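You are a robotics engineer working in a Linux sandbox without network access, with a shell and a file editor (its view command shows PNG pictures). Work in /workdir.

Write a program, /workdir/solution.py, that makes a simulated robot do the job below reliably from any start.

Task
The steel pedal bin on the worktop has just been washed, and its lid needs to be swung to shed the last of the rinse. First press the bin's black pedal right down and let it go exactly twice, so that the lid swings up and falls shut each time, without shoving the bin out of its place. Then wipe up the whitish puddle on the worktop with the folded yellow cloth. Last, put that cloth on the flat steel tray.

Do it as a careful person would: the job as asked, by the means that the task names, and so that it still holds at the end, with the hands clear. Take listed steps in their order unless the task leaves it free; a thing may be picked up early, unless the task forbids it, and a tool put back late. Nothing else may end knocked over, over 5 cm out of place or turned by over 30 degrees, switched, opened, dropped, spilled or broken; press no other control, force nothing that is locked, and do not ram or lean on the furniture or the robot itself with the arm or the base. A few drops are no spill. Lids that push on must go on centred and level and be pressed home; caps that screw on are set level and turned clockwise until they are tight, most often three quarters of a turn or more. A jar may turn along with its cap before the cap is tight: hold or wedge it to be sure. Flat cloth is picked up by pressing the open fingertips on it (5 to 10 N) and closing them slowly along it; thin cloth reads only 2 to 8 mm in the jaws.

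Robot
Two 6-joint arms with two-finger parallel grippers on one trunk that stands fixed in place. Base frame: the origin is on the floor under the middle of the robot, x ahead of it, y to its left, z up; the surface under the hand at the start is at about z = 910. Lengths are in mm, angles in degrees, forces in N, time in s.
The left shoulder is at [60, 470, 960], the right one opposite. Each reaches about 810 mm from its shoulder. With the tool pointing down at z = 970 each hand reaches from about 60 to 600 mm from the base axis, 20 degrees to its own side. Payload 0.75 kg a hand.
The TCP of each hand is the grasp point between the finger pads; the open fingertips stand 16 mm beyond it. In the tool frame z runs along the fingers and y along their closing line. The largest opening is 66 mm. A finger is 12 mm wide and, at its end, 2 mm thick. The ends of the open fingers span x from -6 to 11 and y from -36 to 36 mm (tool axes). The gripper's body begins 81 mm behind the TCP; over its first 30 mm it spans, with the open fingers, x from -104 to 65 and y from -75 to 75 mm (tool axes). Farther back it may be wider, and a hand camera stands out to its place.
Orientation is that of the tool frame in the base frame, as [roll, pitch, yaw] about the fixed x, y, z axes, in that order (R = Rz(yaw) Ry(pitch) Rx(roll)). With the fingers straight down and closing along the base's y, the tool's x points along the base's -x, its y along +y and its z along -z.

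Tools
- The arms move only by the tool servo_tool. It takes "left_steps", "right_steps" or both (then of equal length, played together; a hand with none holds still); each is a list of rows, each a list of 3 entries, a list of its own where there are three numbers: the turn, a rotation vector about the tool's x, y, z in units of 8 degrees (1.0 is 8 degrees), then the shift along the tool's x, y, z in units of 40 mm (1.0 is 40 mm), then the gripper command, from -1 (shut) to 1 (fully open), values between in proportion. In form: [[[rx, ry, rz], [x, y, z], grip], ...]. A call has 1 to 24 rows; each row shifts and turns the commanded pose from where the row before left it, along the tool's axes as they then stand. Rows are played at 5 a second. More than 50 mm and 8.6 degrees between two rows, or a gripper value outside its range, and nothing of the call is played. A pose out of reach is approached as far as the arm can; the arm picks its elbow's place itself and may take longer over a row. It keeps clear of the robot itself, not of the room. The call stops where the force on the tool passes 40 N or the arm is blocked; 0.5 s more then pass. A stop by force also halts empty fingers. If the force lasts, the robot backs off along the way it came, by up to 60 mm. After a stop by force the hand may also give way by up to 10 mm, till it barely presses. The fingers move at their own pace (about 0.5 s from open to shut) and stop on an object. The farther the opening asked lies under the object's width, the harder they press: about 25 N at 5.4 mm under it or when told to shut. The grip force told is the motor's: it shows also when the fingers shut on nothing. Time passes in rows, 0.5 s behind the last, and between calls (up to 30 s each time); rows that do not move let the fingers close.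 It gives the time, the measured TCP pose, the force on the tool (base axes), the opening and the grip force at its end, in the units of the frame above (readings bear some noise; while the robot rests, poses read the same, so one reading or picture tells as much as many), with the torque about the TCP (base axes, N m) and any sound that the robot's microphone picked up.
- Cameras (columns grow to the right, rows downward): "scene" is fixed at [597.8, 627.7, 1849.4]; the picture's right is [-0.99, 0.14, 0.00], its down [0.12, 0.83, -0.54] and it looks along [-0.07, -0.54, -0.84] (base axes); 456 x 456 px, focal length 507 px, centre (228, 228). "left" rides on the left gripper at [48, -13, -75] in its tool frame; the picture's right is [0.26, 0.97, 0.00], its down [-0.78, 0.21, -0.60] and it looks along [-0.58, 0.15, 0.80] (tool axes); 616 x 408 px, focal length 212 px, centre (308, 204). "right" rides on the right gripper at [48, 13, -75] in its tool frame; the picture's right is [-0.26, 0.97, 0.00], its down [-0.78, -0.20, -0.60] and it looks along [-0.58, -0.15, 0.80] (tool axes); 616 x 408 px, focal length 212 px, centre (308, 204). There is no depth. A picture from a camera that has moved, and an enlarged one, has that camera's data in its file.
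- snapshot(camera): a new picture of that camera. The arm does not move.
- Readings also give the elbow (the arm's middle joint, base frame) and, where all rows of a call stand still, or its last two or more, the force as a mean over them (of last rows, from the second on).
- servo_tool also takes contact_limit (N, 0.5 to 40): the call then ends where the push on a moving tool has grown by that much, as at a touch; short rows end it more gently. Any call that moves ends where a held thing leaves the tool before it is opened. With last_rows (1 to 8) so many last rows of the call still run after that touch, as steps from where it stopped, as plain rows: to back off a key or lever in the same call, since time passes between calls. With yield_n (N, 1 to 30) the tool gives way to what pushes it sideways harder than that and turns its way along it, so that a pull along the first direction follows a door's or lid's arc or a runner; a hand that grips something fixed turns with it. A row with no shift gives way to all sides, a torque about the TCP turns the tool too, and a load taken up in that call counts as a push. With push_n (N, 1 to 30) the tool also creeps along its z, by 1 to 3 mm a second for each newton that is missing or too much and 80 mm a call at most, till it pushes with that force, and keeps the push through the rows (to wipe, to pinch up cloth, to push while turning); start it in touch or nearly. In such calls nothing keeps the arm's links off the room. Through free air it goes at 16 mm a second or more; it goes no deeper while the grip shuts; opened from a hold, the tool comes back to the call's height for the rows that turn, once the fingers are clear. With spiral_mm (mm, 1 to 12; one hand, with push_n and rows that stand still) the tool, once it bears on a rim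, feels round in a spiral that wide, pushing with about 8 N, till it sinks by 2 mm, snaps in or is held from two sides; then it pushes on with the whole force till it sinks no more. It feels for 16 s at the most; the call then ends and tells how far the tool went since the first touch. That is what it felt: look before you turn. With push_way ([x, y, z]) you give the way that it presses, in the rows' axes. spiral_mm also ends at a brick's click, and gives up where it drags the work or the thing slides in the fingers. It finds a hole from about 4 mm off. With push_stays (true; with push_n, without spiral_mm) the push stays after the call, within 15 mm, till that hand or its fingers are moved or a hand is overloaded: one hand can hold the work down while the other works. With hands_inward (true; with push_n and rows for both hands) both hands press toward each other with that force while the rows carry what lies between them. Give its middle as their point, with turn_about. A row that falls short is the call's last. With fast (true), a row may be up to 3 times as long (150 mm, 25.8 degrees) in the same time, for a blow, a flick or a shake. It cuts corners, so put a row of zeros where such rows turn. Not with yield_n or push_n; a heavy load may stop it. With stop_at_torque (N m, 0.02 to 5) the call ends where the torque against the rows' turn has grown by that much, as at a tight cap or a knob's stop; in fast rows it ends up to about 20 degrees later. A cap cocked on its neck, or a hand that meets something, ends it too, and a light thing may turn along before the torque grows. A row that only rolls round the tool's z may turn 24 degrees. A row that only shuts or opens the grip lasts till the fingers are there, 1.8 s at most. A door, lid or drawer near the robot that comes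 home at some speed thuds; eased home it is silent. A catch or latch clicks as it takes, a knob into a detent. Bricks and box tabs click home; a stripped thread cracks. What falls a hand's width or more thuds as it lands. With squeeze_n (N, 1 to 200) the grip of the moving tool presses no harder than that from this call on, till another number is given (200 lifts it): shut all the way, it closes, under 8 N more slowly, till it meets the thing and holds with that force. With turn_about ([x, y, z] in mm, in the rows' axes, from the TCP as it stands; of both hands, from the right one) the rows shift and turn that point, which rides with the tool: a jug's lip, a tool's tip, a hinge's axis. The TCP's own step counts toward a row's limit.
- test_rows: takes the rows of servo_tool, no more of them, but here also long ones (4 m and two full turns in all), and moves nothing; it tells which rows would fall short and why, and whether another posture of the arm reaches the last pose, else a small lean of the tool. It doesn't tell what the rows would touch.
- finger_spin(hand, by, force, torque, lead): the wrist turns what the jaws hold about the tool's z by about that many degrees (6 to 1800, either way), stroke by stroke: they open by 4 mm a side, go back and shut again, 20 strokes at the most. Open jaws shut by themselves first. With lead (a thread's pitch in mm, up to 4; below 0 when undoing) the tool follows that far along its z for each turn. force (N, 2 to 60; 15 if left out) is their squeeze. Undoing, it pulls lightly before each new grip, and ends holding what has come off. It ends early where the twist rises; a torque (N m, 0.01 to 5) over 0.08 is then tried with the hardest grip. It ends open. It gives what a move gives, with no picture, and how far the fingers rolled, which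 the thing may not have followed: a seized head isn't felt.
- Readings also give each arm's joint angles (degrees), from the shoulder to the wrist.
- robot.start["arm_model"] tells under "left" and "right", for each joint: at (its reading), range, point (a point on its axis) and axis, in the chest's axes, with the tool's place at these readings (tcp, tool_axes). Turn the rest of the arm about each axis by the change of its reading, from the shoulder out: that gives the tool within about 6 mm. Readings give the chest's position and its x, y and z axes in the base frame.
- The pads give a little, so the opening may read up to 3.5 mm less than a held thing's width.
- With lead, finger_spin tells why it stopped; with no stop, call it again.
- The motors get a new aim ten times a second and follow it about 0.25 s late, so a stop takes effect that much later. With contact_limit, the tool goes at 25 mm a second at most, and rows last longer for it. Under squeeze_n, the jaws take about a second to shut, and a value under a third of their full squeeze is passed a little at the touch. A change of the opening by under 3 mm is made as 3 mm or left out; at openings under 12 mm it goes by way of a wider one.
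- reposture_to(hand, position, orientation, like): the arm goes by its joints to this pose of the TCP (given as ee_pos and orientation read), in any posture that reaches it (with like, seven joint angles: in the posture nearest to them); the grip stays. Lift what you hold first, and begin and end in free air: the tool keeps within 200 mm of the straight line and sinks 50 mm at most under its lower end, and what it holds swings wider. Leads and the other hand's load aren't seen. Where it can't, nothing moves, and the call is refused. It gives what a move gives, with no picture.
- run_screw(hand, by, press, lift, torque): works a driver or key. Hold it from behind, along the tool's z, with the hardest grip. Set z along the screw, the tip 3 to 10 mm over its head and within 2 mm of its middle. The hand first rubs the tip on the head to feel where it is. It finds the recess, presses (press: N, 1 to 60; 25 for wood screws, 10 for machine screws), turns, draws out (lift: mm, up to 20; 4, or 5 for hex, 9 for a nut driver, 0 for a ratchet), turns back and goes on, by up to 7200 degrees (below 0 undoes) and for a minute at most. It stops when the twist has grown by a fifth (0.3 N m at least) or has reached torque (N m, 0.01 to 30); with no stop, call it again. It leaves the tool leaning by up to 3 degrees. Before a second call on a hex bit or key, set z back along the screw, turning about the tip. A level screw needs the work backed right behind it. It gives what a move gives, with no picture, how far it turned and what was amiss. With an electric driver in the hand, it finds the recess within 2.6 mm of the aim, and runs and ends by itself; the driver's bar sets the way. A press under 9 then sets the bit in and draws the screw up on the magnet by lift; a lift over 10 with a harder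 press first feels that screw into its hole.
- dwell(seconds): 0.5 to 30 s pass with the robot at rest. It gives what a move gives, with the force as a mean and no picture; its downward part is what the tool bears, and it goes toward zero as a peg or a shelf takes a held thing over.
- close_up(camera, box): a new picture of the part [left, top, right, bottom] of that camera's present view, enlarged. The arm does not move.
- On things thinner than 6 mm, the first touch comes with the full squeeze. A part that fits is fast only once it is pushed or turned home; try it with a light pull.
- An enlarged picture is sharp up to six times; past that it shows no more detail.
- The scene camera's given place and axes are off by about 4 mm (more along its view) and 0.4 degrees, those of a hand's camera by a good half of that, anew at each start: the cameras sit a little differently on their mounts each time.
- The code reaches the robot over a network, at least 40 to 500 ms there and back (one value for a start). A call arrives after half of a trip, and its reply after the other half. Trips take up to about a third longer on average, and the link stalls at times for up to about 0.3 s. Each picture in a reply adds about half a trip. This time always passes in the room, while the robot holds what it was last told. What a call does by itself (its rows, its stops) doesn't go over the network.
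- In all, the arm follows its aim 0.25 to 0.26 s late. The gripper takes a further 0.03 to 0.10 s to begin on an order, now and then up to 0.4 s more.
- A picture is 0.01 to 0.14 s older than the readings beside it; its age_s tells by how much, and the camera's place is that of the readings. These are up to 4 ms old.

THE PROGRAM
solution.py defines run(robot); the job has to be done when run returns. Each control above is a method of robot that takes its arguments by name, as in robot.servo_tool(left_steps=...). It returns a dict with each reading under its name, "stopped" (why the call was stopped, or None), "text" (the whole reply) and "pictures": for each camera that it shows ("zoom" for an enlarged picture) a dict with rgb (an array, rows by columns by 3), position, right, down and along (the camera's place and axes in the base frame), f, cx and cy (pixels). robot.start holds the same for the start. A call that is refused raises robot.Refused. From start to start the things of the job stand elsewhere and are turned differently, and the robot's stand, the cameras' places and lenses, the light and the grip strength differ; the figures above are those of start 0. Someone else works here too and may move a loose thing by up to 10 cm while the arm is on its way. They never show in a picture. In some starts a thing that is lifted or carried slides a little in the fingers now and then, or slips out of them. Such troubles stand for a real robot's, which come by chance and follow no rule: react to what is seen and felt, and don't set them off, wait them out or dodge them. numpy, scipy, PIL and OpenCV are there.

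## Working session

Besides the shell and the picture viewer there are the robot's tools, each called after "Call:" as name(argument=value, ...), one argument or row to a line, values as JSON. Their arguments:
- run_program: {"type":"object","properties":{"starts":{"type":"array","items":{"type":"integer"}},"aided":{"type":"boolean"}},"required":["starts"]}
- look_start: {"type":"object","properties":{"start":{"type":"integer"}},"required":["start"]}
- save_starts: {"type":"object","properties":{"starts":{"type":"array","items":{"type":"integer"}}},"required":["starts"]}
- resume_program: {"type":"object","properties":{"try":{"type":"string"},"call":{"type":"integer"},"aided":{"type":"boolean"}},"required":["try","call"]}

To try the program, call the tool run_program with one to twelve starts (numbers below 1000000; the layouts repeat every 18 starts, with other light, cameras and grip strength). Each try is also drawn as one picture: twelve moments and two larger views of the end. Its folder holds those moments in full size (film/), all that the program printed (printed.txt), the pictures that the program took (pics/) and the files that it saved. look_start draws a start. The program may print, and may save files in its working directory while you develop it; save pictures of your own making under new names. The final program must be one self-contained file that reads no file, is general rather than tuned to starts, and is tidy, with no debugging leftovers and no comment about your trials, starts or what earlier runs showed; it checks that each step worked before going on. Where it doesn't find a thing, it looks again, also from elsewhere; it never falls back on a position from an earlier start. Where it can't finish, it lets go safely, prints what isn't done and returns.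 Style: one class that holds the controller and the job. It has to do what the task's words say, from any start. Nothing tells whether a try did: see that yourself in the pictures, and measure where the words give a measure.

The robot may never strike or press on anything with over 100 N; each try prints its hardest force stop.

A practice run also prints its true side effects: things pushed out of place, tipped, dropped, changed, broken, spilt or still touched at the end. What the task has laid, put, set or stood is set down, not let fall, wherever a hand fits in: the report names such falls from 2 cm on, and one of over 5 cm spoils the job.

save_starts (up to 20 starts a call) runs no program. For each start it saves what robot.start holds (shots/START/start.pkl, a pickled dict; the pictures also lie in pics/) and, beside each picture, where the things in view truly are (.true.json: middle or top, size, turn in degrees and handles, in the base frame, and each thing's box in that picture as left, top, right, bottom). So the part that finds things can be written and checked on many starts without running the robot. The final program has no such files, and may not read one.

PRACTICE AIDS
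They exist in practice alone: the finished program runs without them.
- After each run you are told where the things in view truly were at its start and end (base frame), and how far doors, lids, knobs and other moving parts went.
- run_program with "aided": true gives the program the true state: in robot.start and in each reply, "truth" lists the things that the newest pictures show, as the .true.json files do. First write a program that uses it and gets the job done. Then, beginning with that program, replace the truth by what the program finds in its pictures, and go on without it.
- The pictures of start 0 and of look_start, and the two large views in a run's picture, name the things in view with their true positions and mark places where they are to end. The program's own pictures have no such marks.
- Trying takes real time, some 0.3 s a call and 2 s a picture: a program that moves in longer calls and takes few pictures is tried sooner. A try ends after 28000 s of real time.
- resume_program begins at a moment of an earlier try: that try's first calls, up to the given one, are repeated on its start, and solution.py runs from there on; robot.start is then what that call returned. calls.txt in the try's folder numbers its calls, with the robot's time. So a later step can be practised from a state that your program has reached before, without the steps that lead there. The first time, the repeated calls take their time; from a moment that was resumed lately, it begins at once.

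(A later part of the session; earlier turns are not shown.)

View /workdir/t.png

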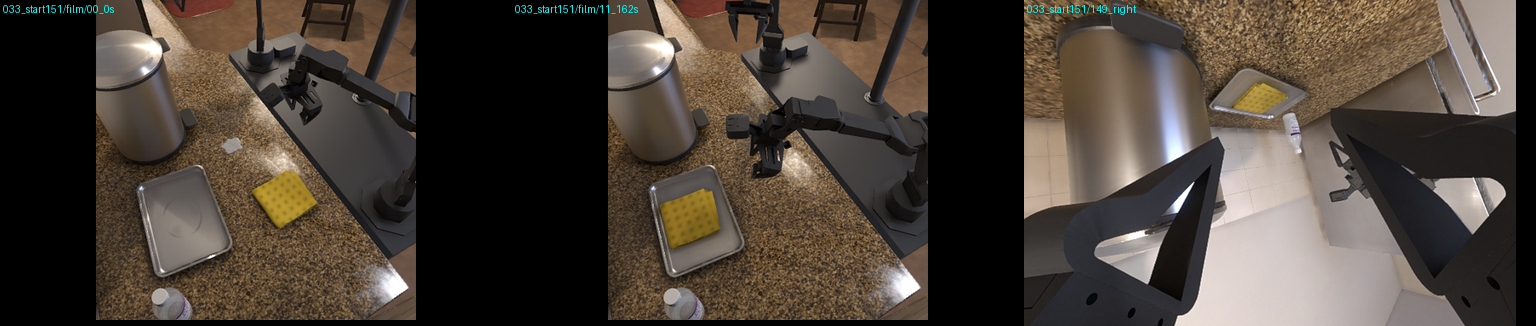

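Call:
run_program(
  starts=[160,161,162,163,164,165,5006,7019,31340,48211,90210,777777],
)

```text
start 160: the program ran to its end; ended at 153 s after 124 calls; force stops 0; side effects: none; picture: runs/034_start160/film.png
truly, at the start (base frame, mm): pedal middle [550.0, -150.0, 949.0], turned to -0.0 degrees (shut 0.0, open 6.0); folded cleaning cloth middle [461.0, 230.0, 920.0], turned 152.0 degrees; steel serving tray middle [792.0, 289.0, 919.0], turned -162.0 degrees; microwave door middle [527.0, -914.0, 1064.0], turned to 0.0 degrees (shut 0.0, open 100.0); cutlery drawer middle [553.0, -776.0, 757.0], slid to 0.0 (shut 0.0, open 360.0)
truly, at the end (base frame, mm): pedal middle [550.0, -150.0, 949.0], turned to -0.0 degrees (shut 0.0, open 6.0); folded cleaning cloth middle [796.0, 281.0, 924.0], turned -171.0 degrees; steel serving tray middle [792.0, 289.0, 919.0], turned -162.0 degrees; rubbing alcohol bottle cap middle [760.0, 540.0, 1103.0], turned -95.0 degrees; rubbing alcohol bottle middle [760.0, 540.0, 1009.0], turned -95.0 degrees; pedal bin lid middle [699.0, -150.0, 1273.0], turned to -0.0 degrees (shut 0.0, open 94.0); pedal bin middle [700.0, -150.0, 1082.0], turned -90.0 degrees
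truly, parts that move: pedal turns from 0 (shut) to 6 (open) degrees: -0 at the start, -0 to 6.5 on the way, -0 at the end; microwave door turns from 0 (shut) to 100 (open) degrees: 0 at the start, 0 to 0 on the way, 0 at the end; cutlery drawer slides from 0 (shut) to 360 (open) mm: 0 at the start, 0 to 0 on the way, 0 at the end; pedal bin lid turns from 0 (shut) to 94 (open) degrees: -0 at the start, -0 to 34.7 on the way, -0 at the end
Done: the lid swung twice, the puddle is wiped up and the cloth lies on the tray.

start 161: the program ran to its end; ended at 208 s after 142 calls; force stops 0; side effects: none; picture: runs/034_start161/film.png
truly, at the start (base frame, mm): pedal middle [550.0, -200.0, 949.0], turned to -0.0 degrees (shut 0.0, open 6.0); folded cleaning cloth middle [407.0, 271.0, 920.0], turned -107.0 degrees; steel serving tray middle [736.0, 291.0, 919.0], turned -92.0 degrees; microwave door middle [528.0, -963.0, 1064.0], turned to 0.0 degrees (shut 0.0, open 100.0); cutlery drawer middle [553.0, -826.0, 757.0], slid to 0.0 (shut 0.0, open 360.0)
truly, at the end (base frame, mm): pedal middle [550.0, -200.0, 949.0], turned to -0.0 degrees (shut 0.0, open 6.0); folded cleaning cloth middle [748.0, 299.0, 924.0], turned -179.0 degrees; steel serving tray middle [736.0, 291.0, 919.0], turned -92.0 degrees; rubbing alcohol bottle cap middle [760.0, 504.0, 1103.0], turned -95.0 degrees; rubbing alcohol bottle middle [760.0, 504.0, 1009.0], turned -95.0 degrees; pedal bin lid middle [699.0, -200.0, 1273.0], turned to -0.0 degrees (shut 0.0, open 94.0); pedal bin middle [700.0, -200.0, 1082.0], turned -90.0 degrees
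truly, parts that move: pedal turns from 0 (shut) to 6 (open) degrees: -0 at the start, -0 to 6.5 on the way, -0 at the end; microwave door turns from 0 (shut) to 100 (open) degrees: 0 at the start, 0 to 0 on the way, 0 at the end; cutlery drawer slides from 0 (shut) to 360 (open) mm: 0 at the start, 0 to 0 on the way, 0 at the end; pedal bin lid turns from 0 (shut) to 94 (open) degrees: -0 at the start, -0 to 45.1 on the way, -0 at the end; towel drawer slides from 0 (shut) to 360 (open) mm: 0 at the start, 0 to 0 on the way, 0 at the end
Done: the lid swung twice, the puddle is wiped up and the cloth lies on the tray.

start 162: the program ran to its end; ended at 203 s after 123 calls; force stops 0; side effects: none; picture: runs/034_start162/film.png
truly, at the start (base frame, mm): pedal middle [550.0, -150.0, 949.0], turned to -0.0 degrees (shut 0.0, open 6.0); folded cleaning cloth middle [476.0, 197.0, 920.0], turned -95.0 degrees; steel serving tray middle [747.0, 191.0, 919.0], turned -169.0 degrees; microwave door middle [527.0, -914.0, 1064.0], turned to 0.0 degrees (shut 0.0, open 100.0); cutlery drawer middle [553.0, -776.0, 757.0], slid to 0.0 (shut 0.0, open 360.0); towel drawer middle [453.0, 400.0, 757.0], slid to 0.0 (shut 0.0, open 360.0)
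truly, at the end (base frame, mm): pedal middle [550.0, -151.0, 949.0], turned to -0.0 degrees (shut 0.0, open 6.0); folded cleaning cloth middle [750.0, 196.0, 936.0], turned -93.0 degrees; steel serving tray middle [725.0, 175.0, 919.0], turned -168.0 degrees; pedal bin lid middle [699.0, -150.0, 1273.0], turned to -0.0 degrees (shut 0.0, open 94.0); rubbing alcohol bottle cap middle [851.0, 460.0, 1103.0], turned -95.0 degrees; rubbing alcohol bottle middle [851.0, 460.0, 1009.0], turned -95.0 degrees; pedal bin middle [700.0, -150.0, 1082.0], turned -90.0 degrees; towel drawer middle [453.0, 400.0, 757.0], slid to 0.0 (shut 0.0, open 360.0)
truly, parts that move: pedal turns from 0 (shut) to 6 (open) degrees: -0 at the start, -0 to 6.5 on the way, -0 at the end; microwave door turns from 0 (shut) to 100 (open) degrees: 0 at the start, 0 to 0 on the way, 0 at the end; cutlery drawer slides from 0 (shut) to 360 (open) mm: 0 at the start, 0 to 0 on the way, 0 at the end; towel drawer slides from 0 (shut) to 360 (open) mm: 0 at the start, 0 to 0 on the way, 0 at the end; pedal bin lid turns from 0 (shut) to 94 (open) degrees: -0 at the start, -0 to 42.5 on the way, -0 at the end; gadget drawer slides from 0 (shut) to 360 (open) mm: 0 at the start, 0 to 0 on the way, 0 at the end
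Done: the lid swung twice, the puddle is wiped up and the cloth lies on the tray.

start 163: the program ran to its end; ended at 180 s after 141 calls; force stops 0; side effects: none; picture: runs/034_start163/film.png
truly, at the start (base frame, mm): pedal middle [550.0, -150.0, 949.0], turned to -0.0 degrees (shut 0.0, open 6.0); folded cleaning cloth middle [403.0, 472.0, 920.0], turned 57.0 degrees; steel serving tray middle [725.0, 248.0, 919.0], turned 175.0 degrees; microwave door middle [527.0, -914.0, 1064.0], turned to 0.0 degrees (shut 0.0, open 100.0); cutlery drawer middle [553.0, -776.0, 757.0], slid to 0.0 (shut 0.0, open 360.0)
truly, at the end (base frame, mm): pedal middle [550.0, -150.0, 949.0], turned to -0.0 degrees (shut 0.0, open 6.0); folded cleaning cloth middle [724.0, 239.0, 924.0], turned -7.0 degrees; steel serving tray middle [725.0, 248.0, 919.0], turned 175.0 degrees; rubbing alcohol bottle cap middle [760.0, 582.0, 1103.0], turned -95.0 degrees; pedal bin lid middle [699.0, -150.0, 1273.0], turned to -0.0 degrees (shut 0.0, open 94.0); rubbing alcohol bottle middle [760.0, 582.0, 1009.0], turned -95.0 degrees; pedal bin middle [700.0, -150.0, 1082.0], turned -90.0 degrees
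truly, parts that move: pedal turns from 0 (shut) to 6 (open) degrees: -0 at the start, -0 to 6.5 on the way, -0 at the end; microwave door turns from 0 (shut) to 100 (open) degrees: 0 at the start, 0 to 0 on the way, 0 at the end; cutlery drawer slides from 0 (shut) to 360 (open) mm: 0 at the start, 0 to 0 on the way, 0 at the end; pedal bin lid turns from 0 (shut) to 94 (open) degrees: -0 at the start, -0 to 42.7 on the way, -0 at the end; towel drawer slides from 0 (shut) to 360 (open) mm: 0 at the start, 0 to 0 on the way, 0 at the end
Done: the lid swung twice, the puddle is wiped up and the cloth lies on the tray.

start 164: the program ran to its end; ended at 200 s after 126 calls; force stops 0; side effects: none; picture: runs/034_start164/film.png
truly, at the start (base frame, mm): pedal middle [550.0, -200.0, 949.0], turned to -0.0 degrees (shut 0.0, open 6.0); folded cleaning cloth middle [476.0, 196.0, 920.0], turned -168.0 degrees; steel serving tray middle [760.0, 236.0, 919.0], turned 90.0 degrees; microwave door middle [528.0, -963.0, 1064.0], turned to 0.0 degrees (shut 0.0, open 100.0); cutlery drawer middle [553.0, -826.0, 757.0], slid to 0.0 (shut 0.0, open 360.0)
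truly, at the end (base frame, mm): pedal middle [550.0, -200.0, 949.0], turned to -0.0 degrees (shut 0.0, open 6.0); folded cleaning cloth middle [770.0, 233.0, 924.0], turned 180.0 degrees; steel serving tray middle [760.0, 236.0, 919.0], turned 90.0 degrees; pedal bin lid middle [699.0, -200.0, 1273.0], turned to -0.0 degrees (shut 0.0, open 94.0); rubbing alcohol bottle cap middle [942.0, 410.0, 1103.0], turned -95.0 degrees; pedal bin middle [700.0, -200.0, 1082.0], turned -90.0 degrees; rubbing alcohol bottle middle [942.0, 410.0, 1009.0], turned -95.0 degrees
truly, parts that move: pedal turns from 0 (shut) to 6 (open) degrees: -0 at the start, -0 to 6.5 on the way, -0 at the end; microwave door turns from 0 (shut) to 100 (open) degrees: 0 at the start, 0 to 0 on the way, 0 at the end; cutlery drawer slides from 0 (shut) to 360 (open) mm: 0 at the start, 0 to 0 on the way, 0 at the end; pedal bin lid turns from 0 (shut) to 94 (open) degrees: -0 at the start, -0 to 46.2 on the way, -0 at the end
Done: the lid swung twice, the puddle is wiped up and the cloth lies on the tray.

start 165: the program ran to its end; ended at 192 s after 138 calls; force stops 0; side effects: none; picture: runs/034_start165/film.png
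truly, at the start (base frame, mm): pedal middle [550.0, -150.0, 949.0], turned to -0.0 degrees (shut 0.0, open 6.0); folded cleaning cloth middle [349.0, 312.0, 920.0], turned -45.0 degrees; steel serving tray middle [694.0, 225.0, 919.0], turned 77.0 degrees; microwave door middle [527.0, -914.0, 1064.0], turned to 0.0 degrees (shut 0.0, open 100.0); cutlery drawer middle [553.0, -776.0, 757.0], slid to 0.0 (shut 0.0, open 360.0); towel drawer middle [453.0, 400.0, 757.0], slid to 0.0 (shut 0.0, open 360.0)
truly, at the end (base frame, mm): pedal middle [550.0, -150.0, 949.0], turned to -0.0 degrees (shut 0.0, open 6.0); folded cleaning cloth middle [706.0, 218.0, 924.0], turned -12.0 degrees; steel serving tray middle [694.0, 225.0, 919.0], turned 77.0 degrees; rubbing alcohol bottle cap middle [760.0, 491.0, 1103.0], turned -95.0 degrees; pedal bin lid middle [699.0, -150.0, 1273.0], turned to -0.0 degrees (shut 0.0, open 94.0); rubbing alcohol bottle middle [760.0, 491.0, 1009.0], turned -95.0 degrees; pedal bin middle [700.0, -150.0, 1082.0], turned -90.0 degrees
truly, parts that move: pedal turns from 0 (shut) to 6 (open) degrees: -0 at the start, -0 to 6.5 on the way, -0 at the end; microwave door turns from 0 (shut) to 100 (open) degrees: 0 at the start, 0 to 0 on the way, 0 at the end; cutlery drawer slides from 0 (shut) to 360 (open) mm: 0 at the start, 0 to 0 on the way, 0 at the end; towel drawer slides from 0 (shut) to 360 (open) mm: 0 at the start, 0 to 0 on the way, 0 at the end; pedal bin lid turns from 0 (shut) to 94 (open) degrees: -0 at the start, -0 to 41.6 on the way, -0 at the end; gadget drawer slides from 0 (shut) to 360 (open) mm: 0 at the start, 0 to 0 on the way, 0 at the end
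Done: the lid swung twice, the puddle is wiped up and the cloth lies on the tray.

start 5006: the program ran to its end; ended at 169 s after 135 calls; force stops 0; side effects: none; picture: runs/034_start5006/film.png
truly, at the start (base frame, mm): pedal middle [550.0, -200.0, 949.0], turned to -0.0 degrees (shut 0.0, open 6.0); folded cleaning cloth middle [476.0, 196.0, 920.0], turned -168.0 degrees; steel serving tray middle [760.0, 236.0, 919.0], turned 90.0 degrees; microwave door middle [528.0, -963.0, 1064.0], turned to 0.0 degrees (shut 0.0, open 100.0); cutlery drawer middle [553.0, -826.0, 757.0], slid to 0.0 (shut 0.0, open 360.0)
truly, at the end (base frame, mm): pedal middle [550.0, -200.0, 949.0], turned to -0.0 degrees (shut 0.0, open 6.0); folded cleaning cloth middle [765.0, 233.0, 924.0], turned -180.0 degrees; steel serving tray middle [760.0, 236.0, 919.0], turned 90.0 degrees; pedal bin lid middle [699.0, -200.0, 1273.0], turned to -0.0 degrees (shut 0.0, open 94.0); rubbing alcohol bottle cap middle [942.0, 410.0, 1103.0], turned -95.0 degrees; pedal bin middle [700.0, -200.0, 1082.0], turned -90.0 degrees; rubbing alcohol bottle middle [942.0, 410.0, 1009.0], turned -95.0 degrees
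truly, parts that move: pedal turns from 0 (shut) to 6 (open) degrees: -0 at the start, -0 to 6.5 on the way, -0 at the end; microwave door turns from 0 (shut) to 100 (open) degrees: 0 at the start, 0 to 0 on the way, 0 at the end; cutlery drawer slides from 0 (shut) to 360 (open) mm: 0 at the start, 0 to 0 on the way, 0 at the end; towel drawer slides from 0 (shut) to 360 (open) mm: 0 at the start, 0 to 0 on the way, 0 at the end; pedal bin lid turns from 0 (shut) to 94 (open) degrees: -0 at the start, -0 to 43.8 on the way, -0 at the end
Done: the lid swung twice, the puddle is wiped up and the cloth lies on the tray.

start 7019: the program ran to its end; ended at 205 s after 155 calls; force stops 0; side effects: none; picture: runs/034_start7019/film.png
truly, at the start (base frame, mm): pedal middle [550.0, -200.0, 949.0], turned to -0.0 degrees (shut 0.0, open 6.0); folded cleaning cloth middle [407.0, 271.0, 920.0], turned -107.0 degrees; steel serving tray middle [736.0, 291.0, 919.0], turned -92.0 degrees; microwave door middle [527.0, -964.0, 1064.0], turned to 0.0 degrees (shut 0.0, open 100.0); cutlery drawer middle [553.0, -826.0, 757.0], slid to 0.0 (shut 0.0, open 360.0); towel drawer middle [453.0, 350.0, 757.0], slid to 0.0 (shut 0.0, open 360.0)
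truly, at the end (base frame, mm): pedal middle [550.0, -200.0, 949.0], turned to -0.0 degrees (shut 0.0, open 6.0); folded cleaning cloth middle [741.0, 297.0, 924.0], turned -90.0 degrees; steel serving tray middle [736.0, 291.0, 919.0], turned -92.0 degrees; rubbing alcohol bottle cap middle [760.0, 504.0, 1103.0], turned -95.0 degrees; rubbing alcohol bottle middle [760.0, 504.0, 1009.0], turned -95.0 degrees; pedal bin lid middle [699.0, -200.0, 1273.0], turned to -0.0 degrees (shut 0.0, open 94.0); towel drawer middle [453.0, 350.0, 757.0], slid to 0.0 (shut 0.0, open 360.0); pedal bin middle [700.0, -200.0, 1082.0], turned -90.0 degrees
truly, parts that move: pedal turns from 0 (shut) to 6 (open) degrees: -0 at the start, -0 to 6.5 on the way, -0 at the end; microwave door turns from 0 (shut) to 100 (open) degrees: 0 at the start, 0 to 0 on the way, 0 at the end; cutlery drawer slides from 0 (shut) to 360 (open) mm: 0 at the start, 0 to 0 on the way, 0 at the end; towel drawer slides from 0 (shut) to 360 (open) mm: 0 at the start, 0 to 0 on the way, 0 at the end; pedal bin lid turns from 0 (shut) to 94 (open) degrees: -0 at the start, -0 to 44.7 on the way, -0 at the end
Done: the lid swung twice, the puddle is wiped up and the cloth lies on the tray.

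start 31340: the program ran to its end; ended at 196 s after 126 calls; force stops 0; side effects: none; picture: runs/034_start31340/film.png
truly, at the start (base frame, mm): pedal middle [550.0, -200.0, 949.0], turned to -0.0 degrees (shut 0.0, open 6.0); folded cleaning cloth middle [476.0, 196.0, 920.0], turned -168.0 degrees; steel serving tray middle [760.0, 236.0, 919.0], turned 90.0 degrees; microwave door middle [527.0, -964.0, 1064.0], turned to 0.0 degrees (shut 0.0, open 100.0); cutlery drawer middle [553.0, -826.0, 757.0], slid to 0.0 (shut 0.0, open 360.0)
truly, at the end (base frame, mm): pedal middle [550.0, -200.0, 949.0], turned to -0.0 degrees (shut 0.0, open 6.0); folded cleaning cloth middle [768.0, 243.0, 924.0], turned 177.0 degrees; steel serving tray middle [760.0, 236.0, 919.0], turned 90.0 degrees; pedal bin lid middle [699.0, -200.0, 1273.0], turned to -0.0 degrees (shut 0.0, open 94.0); rubbing alcohol bottle cap middle [942.0, 410.0, 1103.0], turned -95.0 degrees; pedal bin middle [700.0, -200.0, 1082.0], turned -90.0 degrees; towel drawer middle [453.0, 350.0, 757.0], slid to 0.0 (shut 0.0, open 360.0); rubbing alcohol bottle middle [942.0, 410.0, 1009.0], turned -95.0 degrees
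truly, parts that move: pedal turns from 0 (shut) to 6 (open) degrees: -0 at the start, -0 to 6.5 on the way, -0 at the end; microwave door turns from 0 (shut) to 100 (open) degrees: 0 at the start, 0 to 0 on the way, 0 at the end; cutlery drawer slides from 0 (shut) to 360 (open) mm: 0 at the start, 0 to 0 on the way, 0 at the end; towel drawer slides from 0 (shut) to 360 (open) mm: 0 at the start, 0 to 0 on the way, 0 at the end; pedal bin lid turns from 0 (shut) to 94 (open) degrees: -0 at the start, -0 to 44.1 on the way, -0 at the end; gadget drawer slides from 0 (shut) to 360 (open) mm: 0 at the start, 0 to 0 on the way, 0 at the end
Done: the lid swung twice, the puddle is wiped up and the cloth lies on the tray.

start 48211: the program ran to its end; ended at 188 s after 128 calls; force stops 0; side effects: none; picture: runs/034_start48211/film.png
truly, at the start (base frame, mm): pedal middle [550.0, -150.0, 949.0], turned to -0.0 degrees (shut 0.0, open 6.0); folded cleaning cloth middle [394.0, 301.0, 920.0], turned -86.0 degrees; steel serving tray middle [711.0, 205.0, 919.0], turned -5.0 degrees; microwave door middle [528.0, -913.0, 1064.0], turned to 0.0 degrees (shut 0.0, open 100.0); cutlery drawer middle [553.0, -776.0, 757.0], slid to 0.0 (shut 0.0, open 360.0); towel drawer middle [453.0, 400.0, 757.0], slid to 0.0 (shut 0.0, open 360.0)
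truly, at the end (base frame, mm): pedal middle [550.0, -150.0, 949.0], turned to -0.0 degrees (shut 0.0, open 6.0); folded cleaning cloth middle [719.0, 205.0, 924.0], turned -97.0 degrees; steel serving tray middle [711.0, 205.0, 919.0], turned -5.0 degrees; rubbing alcohol bottle cap middle [814.0, 460.0, 1103.0], turned -95.0 degrees; pedal bin lid middle [699.0, -150.0, 1273.0], turned to -0.0 degrees (shut 0.0, open 94.0); rubbing alcohol bottle middle [814.0, 460.0, 1009.0], turned -95.0 degrees; pedal bin middle [700.0, -150.0, 1082.0], turned -90.0 degrees; towel drawer middle [453.0, 400.0, 757.0], slid to 0.0 (shut 0.0, open 360.0)
truly, parts that move: pedal turns from 0 (shut) to 6 (open) degrees: -0 at the start, -0 to 6.5 on the way, -0 at the end; microwave door turns from 0 (shut) to 100 (open) degrees: 0 at the start, 0 to 0 on the way, 0 at the end; cutlery drawer slides from 0 (shut) to 360 (open) mm: 0 at the start, 0 to 0 on the way, 0 at the end; towel drawer slides from 0 (shut) to 360 (open) mm: 0 at the start, 0 to 0 on the way, 0 at the end; pedal bin lid turns from 0 (shut) to 94 (open) degrees: -0 at the start, -0 to 42.1 on the way, -0 at the end; gadget drawer slides from 0 (shut) to 360 (open) mm: 0 at the start, 0 to 0 on the way, 0 at the end
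Done: the lid swung twice, the puddle is wiped up and the cloth lies on the tray.

start 90210: the program ran to its end; ended at 168 s after 121 calls; force stops 0; side effects: none; picture: runs/034_start90210/film.png
truly, at the start (base frame, mm): pedal middle [550.0, -150.0, 949.0], turned to -0.0 degrees (shut 0.0, open 6.0); folded cleaning cloth middle [372.0, 419.0, 920.0], turned -109.0 degrees; steel serving tray middle [775.0, 397.0, 919.0], turned 95.0 degrees
truly, at the end (base frame, mm): pedal middle [550.0, -150.0, 949.0], turned to -0.0 degrees (shut 0.0, open 6.0); folded cleaning cloth middle [785.0, 394.0, 924.0], turned -88.0 degrees; steel serving tray middle [775.0, 397.0, 919.0], turned 95.0 degrees; rubbing alcohol bottle cap middle [760.0, 603.0, 1103.0], turned -95.0 degrees; rubbing alcohol bottle middle [760.0, 603.0, 1009.0], turned -95.0 degrees; pedal bin lid middle [699.0, -150.0, 1273.0], turned to -0.0 degrees (shut 0.0, open 94.0); pedal bin middle [700.0, -150.0, 1082.0], turned -90.0 degrees; towel drawer middle [453.0, 400.0, 757.0], slid to 0.0 (shut 0.0, open 360.0)
truly, parts that move: pedal turns from 0 (shut) to 6 (open) degrees: -0 at the start, -0 to 6.5 on the way, -0 at the end; towel drawer slides from 0 (shut) to 360 (open) mm: 0 at the start, 0 to 0 on the way, 0 at the end; pedal bin lid turns from 0 (shut) to 94 (open) degrees: -0 at the start, -0 to 45.2 on the way, -0 at the end; gadget drawer slides from 0 (shut) to 360 (open) mm: 0 at the start, 0 to 0 on the way, 0 at the end
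Done: the lid swung twice, the puddle is wiped up and the cloth lies on the tray.

start 777777: the program ran to its end; ended at 181 s after 126 calls; force stops 0; side effects: none; picture: runs/034_start777777/film.png
truly, at the start (base frame, mm): pedal middle [550.0, -150.0, 949.0], turned to -0.0 degrees (shut 0.0, open 6.0); folded cleaning cloth middle [329.0, 342.0, 920.0], turned -105.0 degrees; steel serving tray middle [649.0, 326.0, 919.0], turned 170.0 degrees
truly, at the end (base frame, mm): pedal middle [550.0, -150.0, 949.0], turned to -0.0 degrees (shut 0.0, open 6.0); folded cleaning cloth middle [658.0, 334.0, 924.0], turned -106.0 degrees; steel serving tray middle [649.0, 326.0, 919.0], turned 170.0 degrees; rubbing alcohol bottle cap middle [760.0, 556.0, 1103.0], turned -95.0 degrees; pedal bin lid middle [699.0, -150.0, 1273.0], turned to -0.0 degrees (shut 0.0, open 94.0); rubbing alcohol bottle middle [760.0, 556.0, 1009.0], turned -95.0 degrees; pedal bin middle [700.0, -150.0, 1082.0], turned -90.0 degrees
truly, parts that move: pedal turns from 0 (shut) to 6 (open) degrees: -0 at the start, -0 to 6.5 on the way, -0 at the end; pedal bin lid turns from 0 (shut) to 94 (open) degrees: -0 at the start, -0 to 40.8 on the way, -0 at the end; towel drawer slides from 0 (shut) to 360 (open) mm: 0 at the start, 0 to 0 on the way, 0 at the end
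Done: the lid swung twice, the puddle is wiped up and the cloth lies on the tray.
```

```bash
cd /workdir && md5sum solution.py dev/main.py && ls runs | tail -30 && cat dev/ends.py && python dev/ends.py 034 && ls runs/034_start162 runs/034_start162/film && cat runs/034_start162/printed.txt
```

```text
8b99cea91cc16c6a00cfaeb97ee3b691  solution.py
8b99cea91cc16c6a00cfaeb97ee3b691  dev/main.py
031_start143
031_start144
031_start145
031_start146
031_start147
032_start143
033_start148
033_start149
033_start150
033_start151
033_start152
033_start153
033_start154
033_start155
033_start156
033_start157
033_start158
033_start159
034_start160
034_start161
034_start162
034_start163
034_start164
034_start165
034_start31340
034_start48211
034_start5006
034_start7019
034_start777777
034_start90210
import glob,sys
from PIL import Image,ImageDraw
ds=sorted(glob.glob(f'runs/{sys.argv[1]}_*')); M=Image.new('RGB',(6*300,2*330))
for k,d in enumerate(ds):
    im=Image.open(sorted(glob.glob(d+'/film/*.png'))[-1]).convert('RGB'); w,h=im.size
    im=im.crop((w//2-h//2+20,20,w//2+h//2-55,h-22)).resize((300,330),Image.LANCZOS)
    ImageDraw.Draw(im).text((3,3),d[-3:],fill=(0,255,255)); M.paste(im,(300*(k%6),330*(k//6)))
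M.save('t.png')
runs/034_start162:
calls.txt
film
film.png
pics
printed.txt
solution.py

runs/034_start162/film:
00_0s.png
01_19s.png
02_31s.png
03_48s.png
04_68s.png
05_80s.png
06_100s.png
07_112s.png
08_133s.png
09_158s.png
10_179s.png
11_203s.png
Done: the lid swung twice, the puddle is wiped up and the cloth lies on the tray.
```

```bash
cd /workdir && wc -l solution.py && sed -n 1,330p solution.py
```

```text
685 solution.py
"""Swing the pedal bin's lid twice, wipe up the puddle and lay the cloth on the tray.

Every picture is redrawn as a plan of the worktop. The hand cameras are matched to the scene
camera by the granite's grain, which also tells how far each arm's reading lies from the plan.
Places are those of the fingertips in that plan; lengths are in mm and angles in degrees.
"""
import cv2
import numpy as np
from scipy.optimize import minimize
from scipy.spatial.transform import Rotation

TOP = 910                       # height of the worktop
CELL = 2.5                      # size of a cell of the plan
PLAN_X, PLAN_Y = np.meshgrid(np.arange(100, 1100, CELL), np.arange(-550, 750, CELL), indexing='ij')

PEDAL_SIZE, PEDAL_TOP, BIN_BEHIND_PEDAL = (54, 92), 954, 150
CLOTH_SIZE, CLOTH_TOP = (162, 166), 930
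TRAY_SIZE, TRAY_TOP = (220, 320), 928
BAND = 20                       # around a thing, where the worktop should show
OVERHANG, BITE = 34, 25         # of the cloth over the worktop's edge, and of the jaws over its hem

SHOULDER = {'left': np.array([60., 470., 960.]), 'right': np.array([60., -470., 960.])}
TIP, HAND, REACH = 16, 216, 578  # TCP to fingertip, wrist to fingertip, shoulder to wrist
FINGER = np.array([[-8, 31, 2], [13, 31, 2], [13, 39, 2], [26, 62, -56], [24, 110, -71],
                   [-150, 300, -71], [-150, 29, -71], [-20, 29, -71]])  # open, from the tip
FINGER_SWEEP = 9                # how far the leaning lower finger comes forward as it shuts on the cloth
OPEN, SHUT = 1, -1
UP = np.array([0., 0., 1.])

# Places on the worktop for each hand's camera to look at, in turn, when a thing is sought.
RIGHT_SIDE = [(560, -190), (580, -20), (560, -360), (420, -190), (700, -100), (450, 100)]
LEFT_SIDE = [(470, 20), (430, 300), (720, 250), (500, -150), (330, 150), (330, 420), (700, 400)]


def unit(angle):
    return np.array([np.cos(np.radians(angle)), np.sin(np.radians(angle)), 0.])


def bearing(vector):
    return np.degrees(np.arctan2(vector[1], vector[0]))


def wrap(angle, period):
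    return (angle + period / 2) % period - period / 2


def at(point, z):
    return np.array([point[0], point[1], z], float)


def apart(a, b):
    return np.hypot(a[0] - b[0], a[1] - b[1])


def frame(heading, lean, roll=0):
    """Tool axes with the fingers leaning from straight down toward a heading."""
    turn = Rotation.from_euler('ZYZ', [heading, -lean, roll], degrees=True)
    return turn.as_matrix() @ np.diag([-1., 1., -1.])


def ramp(value, low, high):
    return np.clip((value - low) / (high - low), 0, 1).astype(np.float32)


def blur(image, sigma):
    return cv2.GaussianBlur(image, (0, 0), sigma)


def grown(mask, margin):
    """A mask of the plan, wider by a margin all round."""
    return cv2.distanceTransform((~mask).astype(np.uint8), cv2.DIST_L2, 3) <= margin / CELL


def covered(thing, size, margin=0):
    """The part of the plan under a rectangular thing, wider by a margin all round."""
    (x, y, _), yaw = thing
    c, s, _ = unit(yaw)
    dx, dy = PLAN_X - x, PLAN_Y - y
    return (abs(c * dx + s * dy) < size[0] / 2 + margin) & (abs(c * dy - s * dx) < size[1] / 2 + margin)


def centre(mask):
    return np.array([PLAN_X[mask].mean(), PLAN_Y[mask].mean(), TOP])


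class Job:
    """The right hand works the pedal; the left one wipes and carries the cloth."""

    def __init__(self, robot):
        self.robot = robot
        self.reading = robot.start
        self.heard = set()
        self.jaws = {'left': OPEN, 'right': OPEN}
        self.offset = {'left': np.zeros(3), 'right': np.zeros(3)}  # arm's reading less the plan
        self.tilt = {'left': np.eye(3), 'right': np.eye(3)}  # from a hand's axes as read to its true ones
        self.views = []
        self.grain = np.zeros(PLAN_X.shape, np.float32)
        self.grain_known = np.zeros(PLAN_X.shape, np.float32)
        self.edge_votes = np.zeros(len(PLAN_X))
        self.cloth = self.tray = None  # (middle, yaw), as last seen

    # ---------------------------------------------------------------- moving

    def pose(self, hand):
        """The fingertips' place in the plan and the tool's axes."""
        axes = Rotation.from_euler('xyz', self.reading[hand + '_orientation'], degrees=True).as_matrix()
        return np.array(self.reading[hand + '_ee_pos']) + TIP * axes[:, 2] - self.offset[hand], axes

    def tip(self, hand):
        return self.pose(hand)[0]

    def shoulder(self, hand):
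        return SHOULDER[hand] - self.offset[hand]

    def within_reach(self, point, axes, heading=None):
        """The point, drawn back as far as the left arm needs: against a heading, or toward the shoulder."""
        out = unit(bearing(point - self.shoulder('left')) if heading is None else heading)
        for _ in range(150):
            if np.linalg.norm(point - HAND * axes[:, 2] - self.shoulder('left')) <= REACH:
                return point
            point = point - 2 * out
        raise RuntimeError('a thing lies out of reach')

    def note(self, reply):
        self.reading = reply
        self.heard |= {sound for sound in ('click', 'thud') if sound in reply['text']}

    def play(self, hand, rows, push=None):
        """Play rows, pressing down with a force if given; tell whether they ran to their end."""
        for first in range(0, len(rows), 24):
            options = {'push_n': push, 'push_way': (-self.pose(hand)[1][2]).tolist()} if push else {}
            self.note(self.robot.servo_tool(**{hand + '_steps': rows[first:first + 24]}, **options))
            if self.reading['stopped']:
                return False
        return True

    def hold(self, hand, rows, push=None):
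        return self.play(hand, [[[0, 0, 0], [0, 0, 0], self.jaws[hand]]] * rows, push)

    def move(self, hand, goal, axes=None, step=40, turn=8, tolerance=None, push=None):
        """Go straight to a pose, with corrections if a tolerance is given; False on a stop."""
        axes = self.pose(hand)[1] if axes is None else axes
        for _ in range(3):
            tip, now = self.pose(hand)
            shift = goal - tip - TIP * (axes - now)[:, 2]
            if push:
                shift[2] = 0
            spin = Rotation.from_matrix(now.T @ axes).as_rotvec(degrees=True)
            count = int(max(np.linalg.norm(shift) / step, np.linalg.norm(spin) / turn)) + 1
            rows = []
            for k in range(count):
                then = now @ Rotation.from_rotvec(spin * k / count, degrees=True).as_matrix()
                rows.append([(spin / count / 8).tolist(), (then.T @ shift / count / 40).tolist(), self.jaws[hand]])
            if not self.play(hand, rows, push):
                return False
            if tolerance is None or np.linalg.norm((self.tip(hand) - goal)[:2 if push else 3]) < tolerance:
                break
        return True

    def grip(self, hand, opening):
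        self.jaws[hand] = opening
        self.hold(hand, 2)

    def rise(self, hand, z):
        if self.tip(hand)[2] < z:
            self.move(hand, at(self.tip(hand), z), step=25, tolerance=20)

    def aim(self, hand, point):
        """Raise the open hand to where its camera sees a place on the worktop."""
        shoulder = self.shoulder(hand)
        distance, heading = apart(point, shoulder), bearing(at(point, 0) - shoulder)
        heading = min(heading, -10) if hand == 'left' else max(heading, 10)  # clear of what flanks the worktop
        out = np.clip(distance - 60, 200, 420 if hand == 'left' else 300)
        axes = frame(heading, max(0, np.degrees(np.arctan2(distance - out + 20, 340)) - 15))
        self.rise(hand, 1020)
        self.jaws[hand] = OPEN
        self.move(hand, at(shoulder + out * unit(heading), 1350) + HAND * axes[:, 2], axes)

    # ---------------------------------------------------------------- seeing

    @staticmethod
    def pixels(view, points):
        rays = (np.asarray(points, float) - view['position']) @ view['axes'].T
        return rays[..., :2] / np.maximum(rays[..., 2:], 1) * view['f'] + [view['cx'], view['cy']]

    @staticmethod
    def camera(picture):
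        return dict(picture, axes=np.stack([picture['right'], picture['down'], picture['along']]))

    def plan(self, view, layer, z=TOP):
        """A layer of a picture, redrawn from above as if all of it lay at one height."""
        spots = self.pixels(view, np.stack([PLAN_X, PLAN_Y, np.full(PLAN_X.shape, z)], -1))
        return cv2.remap(view[layer], (spots - .5).astype(np.float32), None, cv2.INTER_LINEAR)

    def look(self, *hands):
        """Take the scene camera's picture and those of the given open hands, hands first in the list."""
        corners = [[x, y, TOP] for x in (220, 960) for y in (-400, 580)]
        whole = self.camera(self.robot.start['pictures']['scene'])
        spots = np.clip(self.pixels(whole, corners), 0, whole['rgb'].shape[1::-1]).astype(int)
        reply = self.robot.close_up(camera='scene', box=[*spots.min(0).tolist(), *spots.max(0).tolist()])
        scene = self.study(reply['pictures']['zoom'])
        self.learn_grain(scene, 1)
        self.views = []
        for hand in hands:
            view = self.study(self.robot.snapshot(camera=hand)['pictures'][hand], hand)
            self.views.append(self.align(view, hand))
        self.views.append(scene)
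        for view in self.views:
            self.vote_for_edge(view)

    def study(self, picture, hand=None):
        """Sort a picture's pixels by how they differ from the granite in that same picture."""
        rgb = picture['rgb'].astype(np.float32)
        view = dict(self.camera(picture), seen=np.ones(rgb.shape[:2], np.float32))
        if hand:
            tip, axes = self.pose(hand)
            read_tip = tip + self.offset[hand]
            for side in (1, -1):
                outline = self.pixels(view, read_tip + (FINGER * [1, side, 1]) @ axes.T)
                cv2.fillPoly(view['seen'], [outline.round().astype(np.int32)], 0)
            view.update(read_axes=view['axes'], axes=view['axes'] @ self.tilt[hand].T,
                        position=tip + self.tilt[hand] @ (view['position'] - read_tip))
        colour, sharp = np.log(blur(rgb, 1) + 8), np.log(rgb.mean(2) + 8)
        speckle = np.clip(1000 * abs(blur(sharp, .6) - blur(sharp, 2)), 1, 255).astype(np.uint8)
        view.update(light=colour.mean(2), warmth=colour[..., 0] - colour[..., 2],
                    lemon=colour[..., 1] - colour[..., 2], rough=cv2.medianBlur(speckle, 9).astype(np.float32))
        sample = (self.plan(view, 'seen') > .99) & (abs(PLAN_X - 585) < 265) & (abs(PLAN_Y - 50) < 450)
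        if not sample.any():
            raise RuntimeError('a camera does not see the worktop')
        rough = self.plan(view, 'rough')
        sample &= rough >= np.median(rough[sample])
        for layer in ('light', 'warmth', 'lemon'):
            view[layer] -= np.median(self.plan(view, layer)[sample])
        seen, light, grey = view['seen'], view['light'], ramp(-view['warmth'], .12, .32)
        view['yellow'] = seen * ramp(view['lemon'], .2, .38) * ramp(light, -.7, -.4)
        view['pale'] = seen * grey * ramp(light, -.2, .05)
        view['dark'] = seen * grey * ramp(-light, 0, .25)
        speckled = seen * (1 - grey) * (1 - view['yellow']) * ramp(view['rough'] / np.median(rough[sample]), .3, .6)
        speckled = cv2.morphologyEx(speckled, cv2.MORPH_CLOSE, np.ones((3, 3)))
        view['granite'] = cv2.morphologyEx(speckled, cv2.MORPH_OPEN, np.ones((7, 7)))
        return view

    def texture(self, view):
        """The granite's grain in the plan, and where the view shows it steeply enough."""
        light, known = self.plan(view, 'light'), self.plan(view, 'granite')
        known *= apart((PLAN_X, PLAN_Y), view['position']) < 1.7 * (view['position'][2] - TOP) + 150
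        return np.clip(blur(light, .6) - blur(light, 3), -.3, .3) * known, known

    def learn_grain(self, view, trust):
        grain, known = self.texture(view)
        self.grain = np.where(trust * known > self.grain_known, grain, self.grain)
        self.grain_known = np.maximum(trust * known, self.grain_known)

    def match(self, view, span):
        """Pairs of places on the worktop: where a view shows a patch of grain and where it truly lies."""
        half = 14
        grain, known = self.texture(view)
        usable = cv2.blur(known * self.grain_known, (2 * half, 2 * half)) > .55
        wide = np.pad(self.grain, half + span)
        pairs = []
        for i, j in np.argwhere(usable[20:-20:10, 20:-20:10]) * 10 + 20:
            likeness = cv2.matchTemplate(wide[i:i + 2 * (half + span) + 1, j:j + 2 * (half + span) + 1],
                                         grain[i - half:i + half + 1, j - half:j + half + 1], cv2.TM_CCOEFF_NORMED)
            _, best, _, (column, row) = cv2.minMaxLoc(likeness)
            if best > .3:
                shown = np.array([PLAN_X[i, j], PLAN_Y[i, j], TOP])
                pairs.append([shown, shown + [(row - span) * CELL, (column - span) * CELL, 0]])
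        if len(pairs) < 20:
            return pairs
        pairs = np.array(pairs)
        _, agree = cv2.findHomography(pairs[:, 0, :2].copy(), pairs[:, 1, :2].copy(), cv2.RANSAC, 4.)
        return pairs[np.flatnonzero(agree)]

    def align(self, view, hand):
        """Correct a hand camera's pose by the grain, and learn from that where the hand truly is."""
        lens = np.array([[view['f'], 0, view['cx']], [0, view['f'], view['cy']], [0, 0, 1]])
        to_tip = view['axes'] @ (self.tip(hand) - view['position'])
        for span in (30, 8):
            pairs = self.match(view, span)
            if len(pairs) < 20:
                return view
            turn, shift = cv2.Rodrigues(view['axes'])[0], -view['axes'] @ view['position'][:, None]
            _, turn, shift = cv2.solvePnP(pairs[:, 1].copy(), self.pixels(view, pairs[:, 0]), lens, None,
                                          turn, shift, useExtrinsicGuess=True)
            axes = cv2.Rodrigues(turn)[0]
            position = -axes.T @ shift[:, 0]
            if np.linalg.norm(position - view['position']) > 70:
                return view
            self.tilt[hand] = axes.T @ view['read_axes']
            self.offset[hand] += at(self.tip(hand) - position - axes.T @ to_tip, 0)
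            view.update(axes=axes, position=position)
        self.learn_grain(view, .8)
        return view

    def vote_for_edge(self, view):
        """The worktop's front edge is where the grain begins, seen from above so that its face is hidden."""
        view['clear'] = view['seen'] * (1 - view['yellow'])
        clear = ~grown(self.plan(view, 'clear') < .9, 5) & (abs(PLAN_Y - 130) < 330)
        busy = np.minimum(abs(cv2.Sobel(self.plan(view, 'light'), -1, 1, 0, ksize=1)), .1)
        count = clear.sum(1)
        step = np.convolve((busy * clear).sum(1) / (count + 3), np.r_[np.ones(8), 0, -np.ones(8)] / 8, 'same')
        covered = np.convolve(count > 15, np.ones(17), 'same') == 17
        x = PLAN_X[:, 0]
        above = x - view['position'][0] < .15 * (view['position'][2] - TOP)
        self.edge_votes += np.maximum(step, 0) ** 2 * covered * above * (abs(x - 300) < 120)

    def edge(self):
        return PLAN_X[self.edge_votes.argmax(), 0]

    def fused(self, layer, z):
        return np.max([self.plan(view, layer, z) for view in self.views], 0)

    def evidence(self, own, z):
        """From 1 where a thing's colour shows to -1 where any camera sees bare granite."""
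        bare = self.fused('granite', z)
        return own * (1 - bare) - bare

    @staticmethod
    def stencils(dx, dy, yaw, size):
        """Weights for the mean over a rectangle and for the mean over a band around it."""
        c, s, _ = unit(yaw)
        inward = np.minimum(size[0] / 2 - abs(c * dx + s * dy), size[1] / 2 - abs(c * dy - s * dx))
        inside = ramp(inward, -CELL, CELL)
        band = ramp(inward + BAND, -CELL, CELL) - inside
        return inside * CELL ** 2 / np.prod(size), band * CELL ** 2 / (2 * BAND * (sum(size) + 2 * BAND))

    def rate(self, maps, size, x, y, yaw):
        """How well a rectangle suits a pair of maps, one for its inside and one for the band: 2 at best."""
        radius = np.hypot(*size) / 2 + 2 * BAND
        near = np.ix_(abs(PLAN_X[:, 0] - x) < radius, abs(PLAN_Y[0] - y) < radius)
```

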